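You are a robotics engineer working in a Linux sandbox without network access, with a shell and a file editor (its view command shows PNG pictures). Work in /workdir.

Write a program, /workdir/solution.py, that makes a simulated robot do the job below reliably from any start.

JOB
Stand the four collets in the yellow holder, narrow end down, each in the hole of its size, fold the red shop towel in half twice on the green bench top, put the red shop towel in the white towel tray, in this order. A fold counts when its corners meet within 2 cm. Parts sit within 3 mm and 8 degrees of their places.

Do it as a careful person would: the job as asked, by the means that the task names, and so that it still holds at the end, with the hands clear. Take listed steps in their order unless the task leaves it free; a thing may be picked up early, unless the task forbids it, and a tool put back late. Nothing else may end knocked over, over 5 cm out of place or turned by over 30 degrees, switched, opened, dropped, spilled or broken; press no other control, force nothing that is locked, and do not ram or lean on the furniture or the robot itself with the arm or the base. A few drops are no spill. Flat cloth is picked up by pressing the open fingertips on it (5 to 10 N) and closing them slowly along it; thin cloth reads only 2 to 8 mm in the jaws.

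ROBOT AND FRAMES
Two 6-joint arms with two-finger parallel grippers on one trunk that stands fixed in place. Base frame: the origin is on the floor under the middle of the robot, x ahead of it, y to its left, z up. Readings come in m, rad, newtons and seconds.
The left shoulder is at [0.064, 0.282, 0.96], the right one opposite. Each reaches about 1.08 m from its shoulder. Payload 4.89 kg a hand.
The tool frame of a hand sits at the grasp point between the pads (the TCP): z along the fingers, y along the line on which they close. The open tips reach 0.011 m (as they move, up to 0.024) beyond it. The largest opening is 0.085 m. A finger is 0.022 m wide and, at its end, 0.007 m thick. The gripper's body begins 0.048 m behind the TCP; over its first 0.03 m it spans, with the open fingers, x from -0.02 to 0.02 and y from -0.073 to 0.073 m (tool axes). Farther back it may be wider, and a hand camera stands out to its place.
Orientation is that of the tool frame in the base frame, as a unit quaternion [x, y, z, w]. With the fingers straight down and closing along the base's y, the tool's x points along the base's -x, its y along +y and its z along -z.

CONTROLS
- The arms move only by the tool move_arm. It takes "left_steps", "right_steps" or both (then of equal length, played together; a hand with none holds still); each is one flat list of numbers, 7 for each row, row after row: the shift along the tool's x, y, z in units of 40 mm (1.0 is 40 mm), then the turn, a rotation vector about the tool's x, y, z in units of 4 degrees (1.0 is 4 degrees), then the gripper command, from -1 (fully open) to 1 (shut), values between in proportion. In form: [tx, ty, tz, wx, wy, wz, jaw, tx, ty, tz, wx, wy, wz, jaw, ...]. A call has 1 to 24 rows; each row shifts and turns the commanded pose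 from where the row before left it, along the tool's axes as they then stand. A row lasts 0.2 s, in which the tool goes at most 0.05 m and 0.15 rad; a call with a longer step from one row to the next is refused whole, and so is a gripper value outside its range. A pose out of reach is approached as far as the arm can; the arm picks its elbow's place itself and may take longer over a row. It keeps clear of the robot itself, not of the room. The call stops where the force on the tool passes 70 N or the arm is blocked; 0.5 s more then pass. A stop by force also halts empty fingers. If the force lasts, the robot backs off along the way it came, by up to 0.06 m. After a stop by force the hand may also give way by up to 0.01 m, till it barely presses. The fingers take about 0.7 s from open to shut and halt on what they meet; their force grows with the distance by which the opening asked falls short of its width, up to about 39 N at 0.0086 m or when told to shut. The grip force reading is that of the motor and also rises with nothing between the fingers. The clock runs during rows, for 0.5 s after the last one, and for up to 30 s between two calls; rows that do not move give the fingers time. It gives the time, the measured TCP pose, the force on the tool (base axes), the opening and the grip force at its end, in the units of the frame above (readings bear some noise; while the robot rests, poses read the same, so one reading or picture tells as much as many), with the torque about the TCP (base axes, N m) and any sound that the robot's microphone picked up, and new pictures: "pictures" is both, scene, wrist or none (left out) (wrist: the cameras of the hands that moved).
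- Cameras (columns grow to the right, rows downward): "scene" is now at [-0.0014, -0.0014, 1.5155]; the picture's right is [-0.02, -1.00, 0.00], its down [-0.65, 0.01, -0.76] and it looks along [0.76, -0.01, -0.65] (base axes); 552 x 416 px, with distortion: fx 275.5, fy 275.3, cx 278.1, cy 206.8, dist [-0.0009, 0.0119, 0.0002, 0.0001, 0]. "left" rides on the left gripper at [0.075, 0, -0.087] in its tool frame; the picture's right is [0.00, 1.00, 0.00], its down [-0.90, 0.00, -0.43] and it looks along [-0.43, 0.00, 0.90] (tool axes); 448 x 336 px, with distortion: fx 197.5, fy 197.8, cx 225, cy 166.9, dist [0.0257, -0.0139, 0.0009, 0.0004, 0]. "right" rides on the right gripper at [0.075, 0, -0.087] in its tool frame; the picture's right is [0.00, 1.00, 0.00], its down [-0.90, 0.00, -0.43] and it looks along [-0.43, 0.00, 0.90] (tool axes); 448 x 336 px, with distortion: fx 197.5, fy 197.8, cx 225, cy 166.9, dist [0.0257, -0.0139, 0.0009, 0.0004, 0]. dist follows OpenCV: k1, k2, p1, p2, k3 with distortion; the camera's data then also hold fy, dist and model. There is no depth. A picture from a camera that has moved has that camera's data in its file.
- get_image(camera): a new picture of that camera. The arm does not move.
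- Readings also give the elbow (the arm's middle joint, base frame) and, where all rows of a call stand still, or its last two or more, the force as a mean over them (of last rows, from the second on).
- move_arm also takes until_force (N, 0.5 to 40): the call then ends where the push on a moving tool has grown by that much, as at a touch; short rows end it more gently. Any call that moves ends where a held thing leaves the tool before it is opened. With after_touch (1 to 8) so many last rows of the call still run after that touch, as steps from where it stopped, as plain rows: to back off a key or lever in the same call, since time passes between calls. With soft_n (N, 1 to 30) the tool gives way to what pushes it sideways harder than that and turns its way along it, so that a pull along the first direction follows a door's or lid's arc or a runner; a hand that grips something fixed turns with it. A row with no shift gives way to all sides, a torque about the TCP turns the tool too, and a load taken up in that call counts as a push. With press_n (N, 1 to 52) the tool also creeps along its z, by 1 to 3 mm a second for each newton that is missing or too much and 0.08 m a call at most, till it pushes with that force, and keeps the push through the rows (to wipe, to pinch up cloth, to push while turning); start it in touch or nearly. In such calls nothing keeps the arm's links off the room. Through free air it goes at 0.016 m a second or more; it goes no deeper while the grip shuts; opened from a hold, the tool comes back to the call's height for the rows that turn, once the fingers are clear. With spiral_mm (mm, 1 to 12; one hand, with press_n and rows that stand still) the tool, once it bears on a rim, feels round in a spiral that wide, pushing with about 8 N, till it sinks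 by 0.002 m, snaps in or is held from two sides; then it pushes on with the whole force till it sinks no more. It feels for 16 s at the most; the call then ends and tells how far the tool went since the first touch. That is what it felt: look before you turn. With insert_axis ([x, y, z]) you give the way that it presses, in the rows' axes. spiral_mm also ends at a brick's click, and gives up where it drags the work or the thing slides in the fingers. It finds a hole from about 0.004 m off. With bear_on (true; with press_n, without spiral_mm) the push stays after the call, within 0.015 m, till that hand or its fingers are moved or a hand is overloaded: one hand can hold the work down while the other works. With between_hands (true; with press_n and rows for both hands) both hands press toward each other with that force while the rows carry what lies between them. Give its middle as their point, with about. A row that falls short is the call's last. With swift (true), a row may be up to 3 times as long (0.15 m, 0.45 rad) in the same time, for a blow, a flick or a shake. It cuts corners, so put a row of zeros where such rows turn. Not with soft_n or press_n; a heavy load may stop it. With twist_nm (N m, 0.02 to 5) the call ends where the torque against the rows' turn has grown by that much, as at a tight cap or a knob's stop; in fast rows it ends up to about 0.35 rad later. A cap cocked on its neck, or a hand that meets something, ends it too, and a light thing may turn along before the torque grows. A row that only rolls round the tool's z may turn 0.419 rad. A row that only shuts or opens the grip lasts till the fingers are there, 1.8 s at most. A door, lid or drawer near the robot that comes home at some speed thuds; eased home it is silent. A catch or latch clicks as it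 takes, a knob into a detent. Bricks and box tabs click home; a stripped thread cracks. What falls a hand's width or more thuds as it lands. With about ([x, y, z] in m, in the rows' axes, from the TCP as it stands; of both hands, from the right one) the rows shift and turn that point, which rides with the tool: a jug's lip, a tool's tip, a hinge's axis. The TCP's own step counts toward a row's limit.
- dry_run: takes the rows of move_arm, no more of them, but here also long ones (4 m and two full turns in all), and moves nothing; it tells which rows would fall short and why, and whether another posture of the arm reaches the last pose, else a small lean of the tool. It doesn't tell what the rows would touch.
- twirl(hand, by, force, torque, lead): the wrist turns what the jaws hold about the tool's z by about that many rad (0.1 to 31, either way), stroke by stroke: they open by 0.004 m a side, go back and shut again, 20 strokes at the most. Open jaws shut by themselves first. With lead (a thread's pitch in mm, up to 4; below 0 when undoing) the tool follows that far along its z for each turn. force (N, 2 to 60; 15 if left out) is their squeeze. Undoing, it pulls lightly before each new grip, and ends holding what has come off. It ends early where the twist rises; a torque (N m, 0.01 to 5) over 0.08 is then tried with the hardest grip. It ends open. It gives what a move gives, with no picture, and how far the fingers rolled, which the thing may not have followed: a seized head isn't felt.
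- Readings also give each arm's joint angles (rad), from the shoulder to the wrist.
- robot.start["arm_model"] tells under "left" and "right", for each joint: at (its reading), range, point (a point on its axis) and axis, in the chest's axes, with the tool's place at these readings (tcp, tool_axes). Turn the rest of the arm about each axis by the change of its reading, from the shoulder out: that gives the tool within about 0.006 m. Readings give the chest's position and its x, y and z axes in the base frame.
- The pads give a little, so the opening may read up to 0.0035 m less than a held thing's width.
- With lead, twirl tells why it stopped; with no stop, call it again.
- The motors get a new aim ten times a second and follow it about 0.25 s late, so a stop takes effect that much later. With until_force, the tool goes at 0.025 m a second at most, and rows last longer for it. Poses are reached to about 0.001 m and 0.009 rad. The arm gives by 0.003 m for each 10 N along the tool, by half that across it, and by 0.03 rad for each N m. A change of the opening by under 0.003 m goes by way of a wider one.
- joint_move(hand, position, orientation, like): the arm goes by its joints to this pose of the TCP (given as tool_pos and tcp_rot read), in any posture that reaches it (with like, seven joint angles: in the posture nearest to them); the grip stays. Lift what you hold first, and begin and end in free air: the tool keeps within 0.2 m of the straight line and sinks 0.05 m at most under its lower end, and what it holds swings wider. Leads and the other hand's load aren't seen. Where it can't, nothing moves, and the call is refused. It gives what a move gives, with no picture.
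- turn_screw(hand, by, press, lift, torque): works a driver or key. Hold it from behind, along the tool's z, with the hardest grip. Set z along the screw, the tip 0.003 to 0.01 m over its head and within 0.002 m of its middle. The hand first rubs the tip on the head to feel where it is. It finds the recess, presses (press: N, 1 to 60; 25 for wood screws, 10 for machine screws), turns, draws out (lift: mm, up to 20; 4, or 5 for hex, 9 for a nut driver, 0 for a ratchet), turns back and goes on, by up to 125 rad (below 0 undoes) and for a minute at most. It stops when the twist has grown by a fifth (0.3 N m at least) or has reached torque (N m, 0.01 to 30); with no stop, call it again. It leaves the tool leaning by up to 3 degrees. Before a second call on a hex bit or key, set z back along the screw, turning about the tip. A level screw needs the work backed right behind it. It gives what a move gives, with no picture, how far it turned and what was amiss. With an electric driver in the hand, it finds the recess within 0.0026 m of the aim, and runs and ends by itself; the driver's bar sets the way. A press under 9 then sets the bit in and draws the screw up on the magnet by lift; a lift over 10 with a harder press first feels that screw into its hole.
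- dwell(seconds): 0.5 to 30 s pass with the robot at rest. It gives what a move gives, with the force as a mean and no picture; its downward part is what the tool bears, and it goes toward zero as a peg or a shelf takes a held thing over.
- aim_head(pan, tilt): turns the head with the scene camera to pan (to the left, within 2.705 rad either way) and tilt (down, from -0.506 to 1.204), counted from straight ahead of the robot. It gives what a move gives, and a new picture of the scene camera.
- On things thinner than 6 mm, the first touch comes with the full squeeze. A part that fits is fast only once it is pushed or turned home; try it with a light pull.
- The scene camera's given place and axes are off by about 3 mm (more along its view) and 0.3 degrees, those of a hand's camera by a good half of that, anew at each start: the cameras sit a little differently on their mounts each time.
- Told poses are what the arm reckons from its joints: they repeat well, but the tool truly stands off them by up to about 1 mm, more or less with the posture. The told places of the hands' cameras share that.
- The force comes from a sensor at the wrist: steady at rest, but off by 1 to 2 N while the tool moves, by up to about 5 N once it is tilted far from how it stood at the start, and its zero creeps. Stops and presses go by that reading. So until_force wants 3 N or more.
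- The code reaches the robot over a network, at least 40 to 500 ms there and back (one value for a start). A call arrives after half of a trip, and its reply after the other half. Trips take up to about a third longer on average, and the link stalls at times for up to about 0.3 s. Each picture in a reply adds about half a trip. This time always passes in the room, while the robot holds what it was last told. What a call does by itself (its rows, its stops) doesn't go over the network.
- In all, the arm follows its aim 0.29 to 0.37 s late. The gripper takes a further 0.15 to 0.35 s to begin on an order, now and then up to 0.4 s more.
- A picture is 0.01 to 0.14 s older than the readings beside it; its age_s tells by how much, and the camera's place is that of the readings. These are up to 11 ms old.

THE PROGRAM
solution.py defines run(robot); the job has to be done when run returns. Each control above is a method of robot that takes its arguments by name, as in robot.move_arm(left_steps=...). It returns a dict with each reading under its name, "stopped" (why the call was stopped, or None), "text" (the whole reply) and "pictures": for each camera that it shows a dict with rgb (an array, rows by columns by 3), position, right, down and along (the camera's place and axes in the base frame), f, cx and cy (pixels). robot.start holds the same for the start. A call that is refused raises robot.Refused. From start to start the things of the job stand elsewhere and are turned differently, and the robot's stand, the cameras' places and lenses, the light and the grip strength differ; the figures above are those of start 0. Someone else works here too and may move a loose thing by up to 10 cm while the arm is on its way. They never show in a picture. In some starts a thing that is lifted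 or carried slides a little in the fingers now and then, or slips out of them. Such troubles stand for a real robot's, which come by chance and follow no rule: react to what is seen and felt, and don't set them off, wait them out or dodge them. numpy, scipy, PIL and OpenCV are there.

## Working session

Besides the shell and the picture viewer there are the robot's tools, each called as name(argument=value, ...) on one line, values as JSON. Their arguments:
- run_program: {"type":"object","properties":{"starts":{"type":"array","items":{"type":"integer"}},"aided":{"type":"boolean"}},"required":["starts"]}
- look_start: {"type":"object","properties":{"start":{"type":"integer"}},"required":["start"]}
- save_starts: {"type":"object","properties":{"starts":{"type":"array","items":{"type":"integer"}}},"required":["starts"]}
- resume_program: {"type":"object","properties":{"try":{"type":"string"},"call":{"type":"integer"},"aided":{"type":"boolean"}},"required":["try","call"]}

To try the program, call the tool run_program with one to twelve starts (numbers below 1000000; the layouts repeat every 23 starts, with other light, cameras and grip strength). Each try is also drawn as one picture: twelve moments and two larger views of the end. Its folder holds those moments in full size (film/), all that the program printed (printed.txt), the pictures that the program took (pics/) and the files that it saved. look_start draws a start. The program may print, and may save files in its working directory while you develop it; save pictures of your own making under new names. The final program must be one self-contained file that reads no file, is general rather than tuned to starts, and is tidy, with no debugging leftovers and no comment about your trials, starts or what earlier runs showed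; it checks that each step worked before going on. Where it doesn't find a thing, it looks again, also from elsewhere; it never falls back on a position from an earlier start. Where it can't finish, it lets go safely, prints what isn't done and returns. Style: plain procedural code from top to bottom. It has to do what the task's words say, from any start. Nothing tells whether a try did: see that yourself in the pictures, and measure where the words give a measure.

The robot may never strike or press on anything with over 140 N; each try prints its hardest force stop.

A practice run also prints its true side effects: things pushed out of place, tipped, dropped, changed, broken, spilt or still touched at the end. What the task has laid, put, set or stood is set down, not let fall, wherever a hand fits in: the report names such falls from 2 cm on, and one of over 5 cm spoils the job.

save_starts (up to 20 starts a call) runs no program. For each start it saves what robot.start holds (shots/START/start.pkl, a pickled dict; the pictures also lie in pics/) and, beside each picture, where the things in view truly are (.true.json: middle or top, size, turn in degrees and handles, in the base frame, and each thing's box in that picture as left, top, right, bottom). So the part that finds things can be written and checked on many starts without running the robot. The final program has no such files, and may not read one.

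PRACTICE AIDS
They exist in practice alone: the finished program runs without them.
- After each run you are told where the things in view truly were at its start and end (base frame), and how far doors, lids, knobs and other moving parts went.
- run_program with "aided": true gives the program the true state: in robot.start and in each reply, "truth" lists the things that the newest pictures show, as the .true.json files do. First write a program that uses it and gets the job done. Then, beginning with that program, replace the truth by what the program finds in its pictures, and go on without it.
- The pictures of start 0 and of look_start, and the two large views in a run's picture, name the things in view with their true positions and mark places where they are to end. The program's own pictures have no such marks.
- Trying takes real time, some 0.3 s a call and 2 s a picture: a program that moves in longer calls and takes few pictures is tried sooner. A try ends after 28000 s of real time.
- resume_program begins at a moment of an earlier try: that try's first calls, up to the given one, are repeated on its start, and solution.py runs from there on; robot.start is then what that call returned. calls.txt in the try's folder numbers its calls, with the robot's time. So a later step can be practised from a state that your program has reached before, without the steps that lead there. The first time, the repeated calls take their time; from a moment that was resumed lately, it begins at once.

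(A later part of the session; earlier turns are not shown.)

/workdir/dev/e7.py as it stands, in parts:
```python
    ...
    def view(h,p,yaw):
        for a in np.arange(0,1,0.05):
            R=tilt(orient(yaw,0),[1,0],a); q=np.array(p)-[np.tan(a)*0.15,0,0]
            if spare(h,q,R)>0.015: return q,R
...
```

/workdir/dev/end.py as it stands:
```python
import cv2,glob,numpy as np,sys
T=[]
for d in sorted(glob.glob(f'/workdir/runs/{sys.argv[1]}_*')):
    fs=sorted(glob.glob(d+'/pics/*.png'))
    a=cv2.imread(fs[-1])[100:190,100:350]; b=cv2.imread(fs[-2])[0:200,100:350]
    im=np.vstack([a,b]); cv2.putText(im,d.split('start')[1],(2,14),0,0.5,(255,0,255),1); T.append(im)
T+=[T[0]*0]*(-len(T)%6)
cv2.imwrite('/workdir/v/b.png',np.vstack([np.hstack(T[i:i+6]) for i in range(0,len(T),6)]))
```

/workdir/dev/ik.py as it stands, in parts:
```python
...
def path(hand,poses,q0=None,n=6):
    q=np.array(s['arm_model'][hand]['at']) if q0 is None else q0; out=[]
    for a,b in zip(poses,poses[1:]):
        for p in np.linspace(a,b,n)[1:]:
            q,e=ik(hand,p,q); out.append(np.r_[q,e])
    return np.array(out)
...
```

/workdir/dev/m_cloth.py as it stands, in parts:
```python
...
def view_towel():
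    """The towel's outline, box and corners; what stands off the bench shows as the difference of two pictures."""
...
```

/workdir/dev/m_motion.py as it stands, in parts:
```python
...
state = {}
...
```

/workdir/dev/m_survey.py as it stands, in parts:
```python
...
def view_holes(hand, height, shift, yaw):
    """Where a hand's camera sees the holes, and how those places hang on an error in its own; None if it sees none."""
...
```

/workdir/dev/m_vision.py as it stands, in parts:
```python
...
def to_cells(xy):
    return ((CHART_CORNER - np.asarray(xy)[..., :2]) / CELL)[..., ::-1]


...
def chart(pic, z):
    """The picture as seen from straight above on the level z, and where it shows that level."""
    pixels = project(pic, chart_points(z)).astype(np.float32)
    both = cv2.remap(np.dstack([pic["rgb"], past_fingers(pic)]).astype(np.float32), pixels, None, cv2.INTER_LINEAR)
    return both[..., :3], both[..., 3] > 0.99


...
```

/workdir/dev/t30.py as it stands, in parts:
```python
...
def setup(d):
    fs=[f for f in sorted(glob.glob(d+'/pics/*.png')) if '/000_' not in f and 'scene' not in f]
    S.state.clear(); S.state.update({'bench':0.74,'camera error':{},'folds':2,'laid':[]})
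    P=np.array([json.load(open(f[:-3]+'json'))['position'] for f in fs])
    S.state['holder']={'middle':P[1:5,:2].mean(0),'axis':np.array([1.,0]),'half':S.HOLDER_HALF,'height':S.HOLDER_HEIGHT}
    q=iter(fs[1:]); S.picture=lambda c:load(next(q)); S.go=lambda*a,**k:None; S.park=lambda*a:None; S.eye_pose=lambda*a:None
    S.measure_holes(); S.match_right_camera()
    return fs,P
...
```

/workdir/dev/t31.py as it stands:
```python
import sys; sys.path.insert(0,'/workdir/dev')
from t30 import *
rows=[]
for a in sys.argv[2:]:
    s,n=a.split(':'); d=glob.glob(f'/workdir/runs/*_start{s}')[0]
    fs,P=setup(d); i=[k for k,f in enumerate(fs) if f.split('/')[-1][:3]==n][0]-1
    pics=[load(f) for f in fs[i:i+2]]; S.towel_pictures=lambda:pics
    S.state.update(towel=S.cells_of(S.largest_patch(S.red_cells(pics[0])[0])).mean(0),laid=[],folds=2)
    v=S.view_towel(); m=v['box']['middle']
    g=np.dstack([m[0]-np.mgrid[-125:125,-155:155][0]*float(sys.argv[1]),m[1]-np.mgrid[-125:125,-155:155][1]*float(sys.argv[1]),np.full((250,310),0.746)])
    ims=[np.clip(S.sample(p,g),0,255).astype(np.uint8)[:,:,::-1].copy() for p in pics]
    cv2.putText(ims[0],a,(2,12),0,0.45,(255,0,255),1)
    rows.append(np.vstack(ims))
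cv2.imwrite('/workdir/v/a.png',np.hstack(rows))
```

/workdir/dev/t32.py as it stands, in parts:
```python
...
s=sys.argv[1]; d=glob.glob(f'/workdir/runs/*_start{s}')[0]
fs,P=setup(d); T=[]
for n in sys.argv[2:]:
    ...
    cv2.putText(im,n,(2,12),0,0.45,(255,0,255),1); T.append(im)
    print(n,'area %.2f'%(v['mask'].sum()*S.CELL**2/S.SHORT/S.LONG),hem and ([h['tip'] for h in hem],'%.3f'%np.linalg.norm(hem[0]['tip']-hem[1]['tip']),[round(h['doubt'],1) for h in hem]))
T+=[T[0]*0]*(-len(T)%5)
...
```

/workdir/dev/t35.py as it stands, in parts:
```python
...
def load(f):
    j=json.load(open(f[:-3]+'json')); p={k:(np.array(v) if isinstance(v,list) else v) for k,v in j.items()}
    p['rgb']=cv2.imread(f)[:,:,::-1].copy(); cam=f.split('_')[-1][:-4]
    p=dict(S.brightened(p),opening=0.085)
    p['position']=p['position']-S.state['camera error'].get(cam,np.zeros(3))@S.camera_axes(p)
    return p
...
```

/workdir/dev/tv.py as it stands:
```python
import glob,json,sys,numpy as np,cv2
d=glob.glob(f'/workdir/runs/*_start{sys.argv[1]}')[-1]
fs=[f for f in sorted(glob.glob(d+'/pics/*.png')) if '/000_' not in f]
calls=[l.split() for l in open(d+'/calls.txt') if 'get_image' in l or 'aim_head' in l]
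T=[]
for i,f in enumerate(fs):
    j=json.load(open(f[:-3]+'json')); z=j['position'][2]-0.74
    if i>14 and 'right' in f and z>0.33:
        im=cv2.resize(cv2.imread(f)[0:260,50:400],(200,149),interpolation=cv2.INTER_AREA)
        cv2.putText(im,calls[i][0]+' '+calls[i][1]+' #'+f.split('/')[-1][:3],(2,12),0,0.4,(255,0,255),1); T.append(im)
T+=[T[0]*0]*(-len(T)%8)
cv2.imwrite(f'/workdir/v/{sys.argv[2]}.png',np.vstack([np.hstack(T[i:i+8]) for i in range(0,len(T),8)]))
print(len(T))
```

View /workdir/v/b.png

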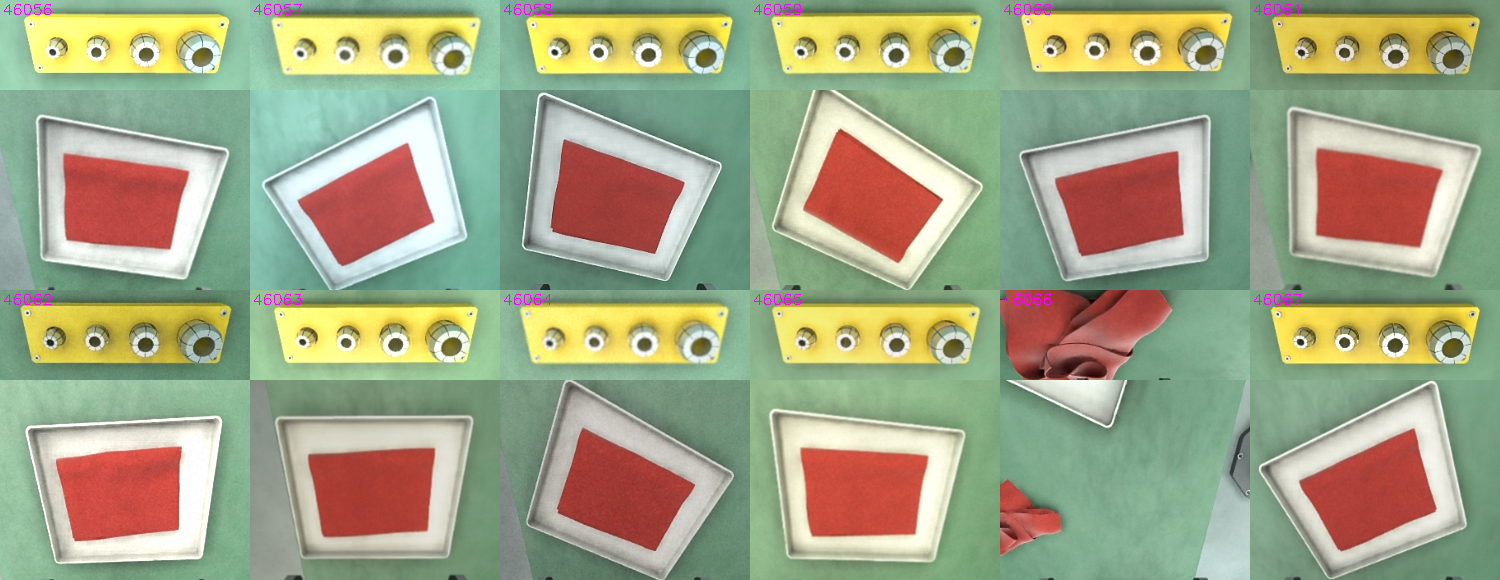

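```bash
cd /workdir; sed -i 's/(200,149)/(160,119)/; s/%8/%10/; s/i:i+8/i:i+10/; s/len(T),8)/len(T),10)/' dev/tv.py; python3 dev/tv.py 46066 a; python3 dev/t35.py 087 | grep 46066; python3 dev/t30.py 087 | grep 46066
```

```text
80
46066 #124 REJ over [15.9  7.5] fill 0.95 notch 6 crease 0.031 step 30
46066 #787 ok  over [8.1 6.6] fill 0.96 notch 6 crease 0.036 step 15
46066 #839 ok  over [15.6 -1.4] fill 0.96 notch 3 crease 0.029 step 8
```

View /workdir/v/a.png

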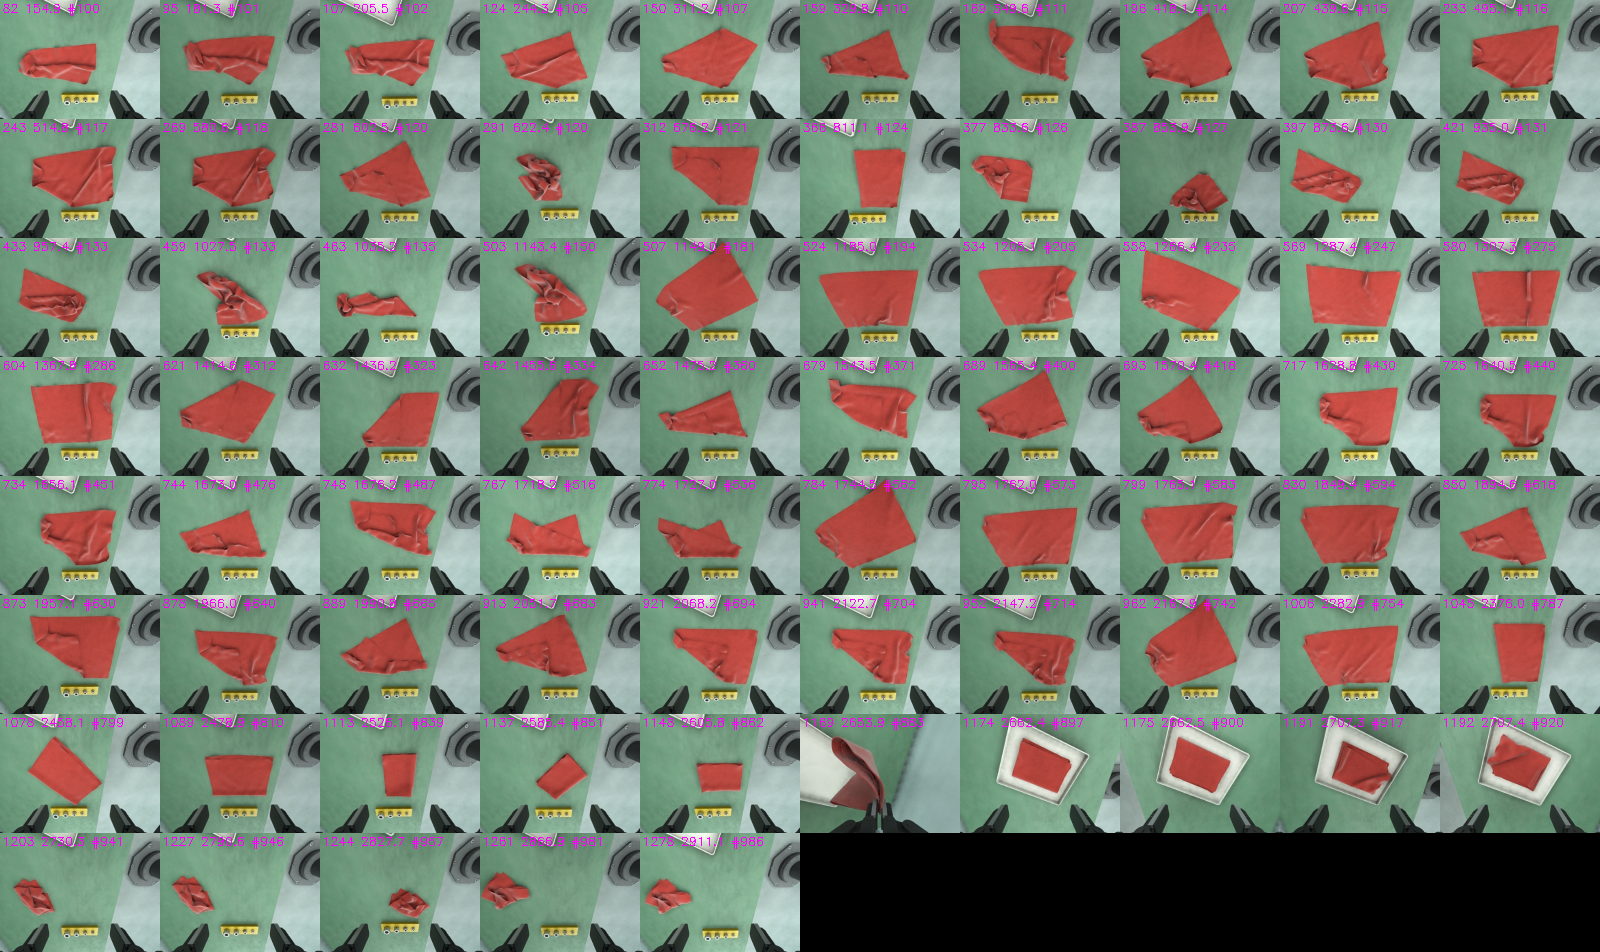

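```bash
cd /workdir && sed -i "s/sorted(glob.glob(d+'\/pics\/\*.png'))/sorted(glob.glob(d+'\/pics\/*.png'),key=lambda f:(int(f.split('\/')[-1].split('_')[0]),f))/" dev/t30.py dev/t35.py dev/tv.py dev/col.py dev/end.py dev/retry.py; sed -i "s/f.split('\/')\[-1\]\[:3\]==n/f.split('\/')[-1].split('_')[0]==n/" dev/t31.py dev/t32.py; sed -i "s/^fs,P=setup(d); T=\[\]/&; print(S.state['camera error'])/; s/\[round(h\['doubt'\],1) for h in hem\]/[round(float(h['doubt']),1) for h in hem]/" dev/t32.py; L=$(python3 - <<'E'
import glob,json
fs=sorted(glob.glob('runs/087_start46066/pics/*right.json'),key=lambda f:int(f.split('/')[-1].split('_')[0]))
print(' '.join([f.split('/')[-1].split('_')[0] for f in fs[4:] if json.load(open(f))['position'][2]>1.12][:10]))
E
); python3 dev/t32.py 46066 $L; python3 dev/t35.py 087 | grep 46066
```

```text
{'left': array([-0.   , -0.001, -0.   ]), 'right': array([0.001, 0.001, 0.005])}
120 area 0.30 None
133 area 0.44 None
150 area 0.46 None
181 area 0.93 ([array([0.616, 0.017]), array([ 0.789, -0.203])], '0.280', [2.3, 3.9])
194 area 0.95 ([array([0.631, 0.167]), array([ 0.645, -0.125])], '0.293', [3.8, 1.6])
205 area 0.90 None
235 area 0.91 ([array([0.756, 0.218]), array([ 0.615, -0.034])], '0.289', [2.6, 3.2])
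247 area 0.97 ([array([0.649, 0.168]), array([ 0.634, -0.123])], '0.291', [3.4, 3.4])
275 area 0.90 ([array([0.628, 0.168]), array([ 0.637, -0.122])], '0.290', [4.7, 3.1])
286 area 0.87 None
46066 #787 ok  over [8.1 6.6] fill 0.96 notch 6 crease 0.036 step 15
46066 #124 REJ over [15.9  7.5] fill 0.95 notch 6 crease 0.031 step 30
```

View /workdir/v/a.png

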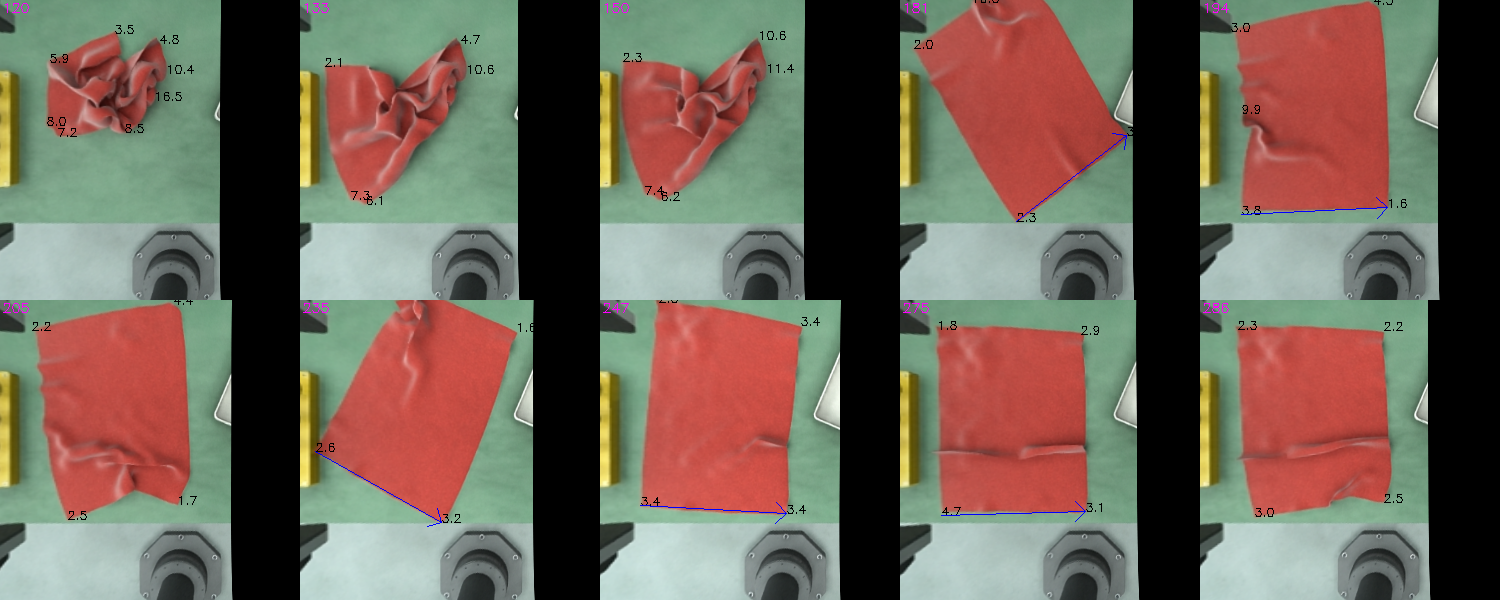

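```bash
cd /workdir && cat > dev/t44.py <<'E'
import sys; sys.path.insert(0,'/workdir/dev')
from t30 import *
np.set_printoptions(precision=2,suppress=True)
d='/workdir/runs/087_start46066'; fs,P=setup(d); E=dict(S.state['camera error']); T=[]
S.state['camera error']={'left':E['left']}; S.picture=lambda c:load(fs[5]); view=S.view_holes('right',0.1,0,-2.2)
off,moves=(view[0]-list(S.state['holes'].values())).ravel(),np.vstack(view[1]); print('resid',1000*abs(moves@np.linalg.pinv(moves)@off-off).max(),{k:1000*v for k,v in E.items()},[v*1000 for v in S.state['holes'].values()])
i=[k for k,f in enumerate(fs) if '/194_' in f][0]-1
for e in (E,{'left':E['left']},{}):
    S.state['camera error']=e
    pics=[load(f) for f in fs[i:i+2]]; S.towel_pictures=lambda:pics
    S.state.update(towel=np.array([0.8,0]),laid=[],folds=0)
    v=S.view_towel(); print([round(float(k['doubt']),1) for k in v['corners']])
    (a,sa),(b,sb)=map(S.red_cells,pics); c=S.to_cells([1.08,0.25]).astype(int)
    T.append((np.dstack([a,b,b])*255).astype(np.uint8)[c[1]:c[1]+340,c[0]:c[0]+310])
for p in pics: T.append(np.clip(S.chart(p,0.742)[0],0,255).astype(np.uint8)[c[1]:c[1]+340,c[0]:c[0]+310,::-1])
cv2.imwrite('/workdir/v/a.png',np.hstack(T))
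E
python3 dev/t44.py; sed -n 1,14p runs/087_start46066/calls.txt | tr '\n' ';'; echo; sed -n 1,14p runs/087_start46067/calls.txt | tr '\n' ';'; echo; for d in runs/087_* runs/084_start46050; do python3 -c "
import json,glob,sys
f=sorted(glob.glob('$d/pics/0[0-2]?_left.json'));print([json.load(open(x))['position'][2] for x in f[1:3]],end=' ')"; done
```

```text
resid 0.34389441973525825 {'left': array([-0.32, -0.74, -0.38]), 'right': array([0.91, 1.3 , 4.86])} [array([720.69, 251.2 , 760.  ]), array([766.9 , 251.37, 760.  ]), array([818.96, 251.67, 760.  ]), array([874.96, 252.02, 760.  ])]
[3.0, 9.9, 3.8, 1.6, 4.5]
[2.3, 4.6, 2.2, 3.8]
[2.0, 5.7, 1.6, 3.5]
1 2.8 s move_arm;2 4.0 s aim_head;3 8.0 s move_arm;4 8.1 s get_image;5 10.3 s move_arm;6 14.4 s move_arm;7 15.6 s move_arm;8 16.9 s move_arm;9 20.3 s move_arm;10 23.7 s move_arm;11 23.8 s get_image;12 25.9 s move_arm;13 25.9 s get_image;14 30.0 s move_arm;
1 3.0 s move_arm;2 4.3 s aim_head;3 8.4 s move_arm;4 8.8 s get_image;5 11.1 s move_arm;6 15.7 s move_arm;7 17.2 s move_arm;8 20.8 s move_arm;9 24.4 s move_arm;10 24.7 s get_image;11 27.1 s move_arm;12 27.4 s get_image;13 31.8 s move_arm;14 35.4 s move_arm;
[0.9705, 0.9354] [0.9703, 0.9356] [0.9699, 0.9365] [0.9712, 0.9357] [0.9691, 0.9365] [0.9703, 0.9367] [0.9701, 0.9353] [0.9689, 0.9359] [0.9693, 0.936] [0.9694, 0.9365] [0.9709, 0.9363] [0.9715, 0.9366] [0.9699, 0.9391] 
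```

View /workdir/v/a.png

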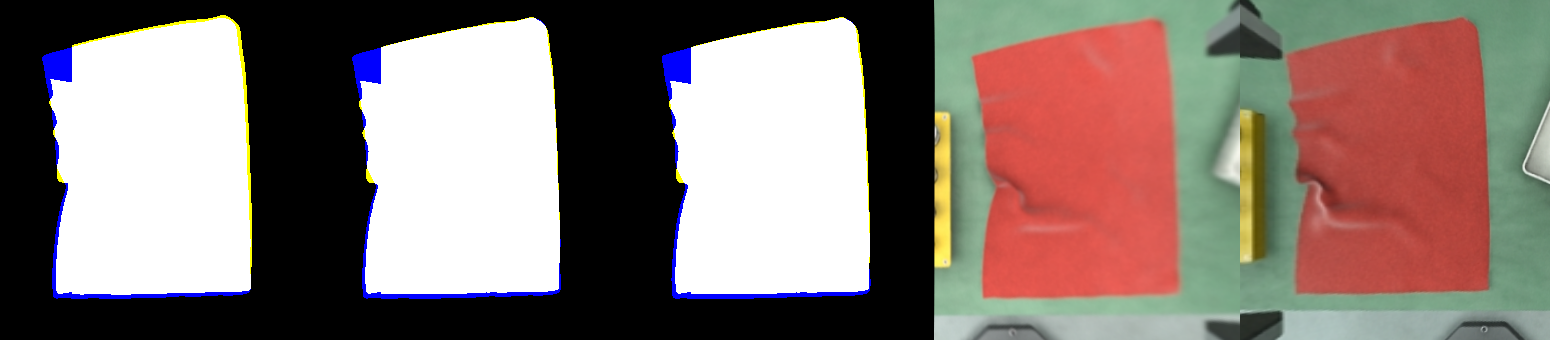

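```bash
cd /workdir; cmp solution.py dev/final_087.py && echo same; wc -l dev/m_*.py; cat dev/m_outline.py
```

```text
same
  540 dev/m_cloth.py
  300 dev/m_collets.py
  266 dev/m_motion.py
   43 dev/m_outline.py
  184 dev/m_parts.py
   44 dev/m_run.py
  229 dev/m_survey.py
  110 dev/m_vision.py
 1716 total

# ---------------------------------------------------------------- the towel's outline

def outline_of(mask):
    """The patch's rim, anticlockwise from above, as points one millimetre apart."""
    fine = cv2.resize(cv2.GaussianBlur(mask.astype(np.float32), (0, 0), 0.7), None, fx=3, fy=3) > 0.42
    rim = max(cv2.findContours(fine.astype(np.uint8), cv2.RETR_EXTERNAL, cv2.CHAIN_APPROX_NONE)[0], key=len)
    rim = ndimage.gaussian_filter1d(from_cells((rim[:, 0] - 1) / 3), 2, axis=0, mode="wrap")
    if cv2.contourArea(rim.astype(np.float32), oriented=True) < 0:
        rim = rim[::-1]
    run = np.r_[0, np.cumsum(np.linalg.norm(np.diff(rim, axis=0), axis=1))]
    marks = np.arange(0, run[-1], 0.001)
    return np.stack([np.interp(marks, run, rim[:, k]) for k in (0, 1)], -1)


def line_through(points):
    """Middle, direction (first to last) and scatter of the best line through the points."""
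    middle = points.mean(0)
    _, spread, ways = np.linalg.svd(points - middle, full_matrices=False)
    return middle, ways[0] * np.sign(ways[0] @ (points[-1] - points[0])), spread[1] / np.sqrt(len(points))


def corner_at(rim, index, arm=45):
    (a, u, rough_a), (b, v, rough_b) = (line_through(rim.take(index + way * np.arange(6, arm), 0, mode="wrap"))
                                        for way in (1, -1))
    inward = unit(u + v)
    near = rim.take(index + np.arange(-12, 13), 0, mode="wrap")
    meet = a + u * (across(v) @ (b - a)) / (across(v) @ u + 1e-9)
    blunt = np.min((near - meet) @ inward)
    return {"index": index, "tip": meet + inward * (blunt - 0.002), "inward": inward, "blunt": abs(blunt),
            "angle": np.arccos(np.clip(u @ v, -1, 1)), "rough": rough_a + rough_b}


def corners_of(rim, arm=45):
    """The sharp outward bends of the rim, each with a doubt that is low for a flat square corner."""
    ahead, behind = np.roll(rim, -25, 0) - rim, np.roll(rim, 25, 0) - rim
    angle = np.arctan2(ahead[:, 0] * behind[:, 1] - ahead[:, 1] * behind[:, 0], (ahead * behind).sum(1)) % (2 * np.pi)
    peaks = np.flatnonzero((angle == ndimage.minimum_filter1d(angle, 51, mode="wrap")) & (angle < 2.5))
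    found = [corner_at(rim, index, arm) for index in peaks]
    for corner in found:
        corner["doubt"] = (abs(corner["angle"] - np.pi / 2) / 0.2 + corner["rough"] / 0.001
                           + max(corner["blunt"] - 0.002, 0) / 0.003)
    return [corner for corner in found if np.linalg.norm(corner["tip"] - rim[corner["index"]]) < 0.02]
```

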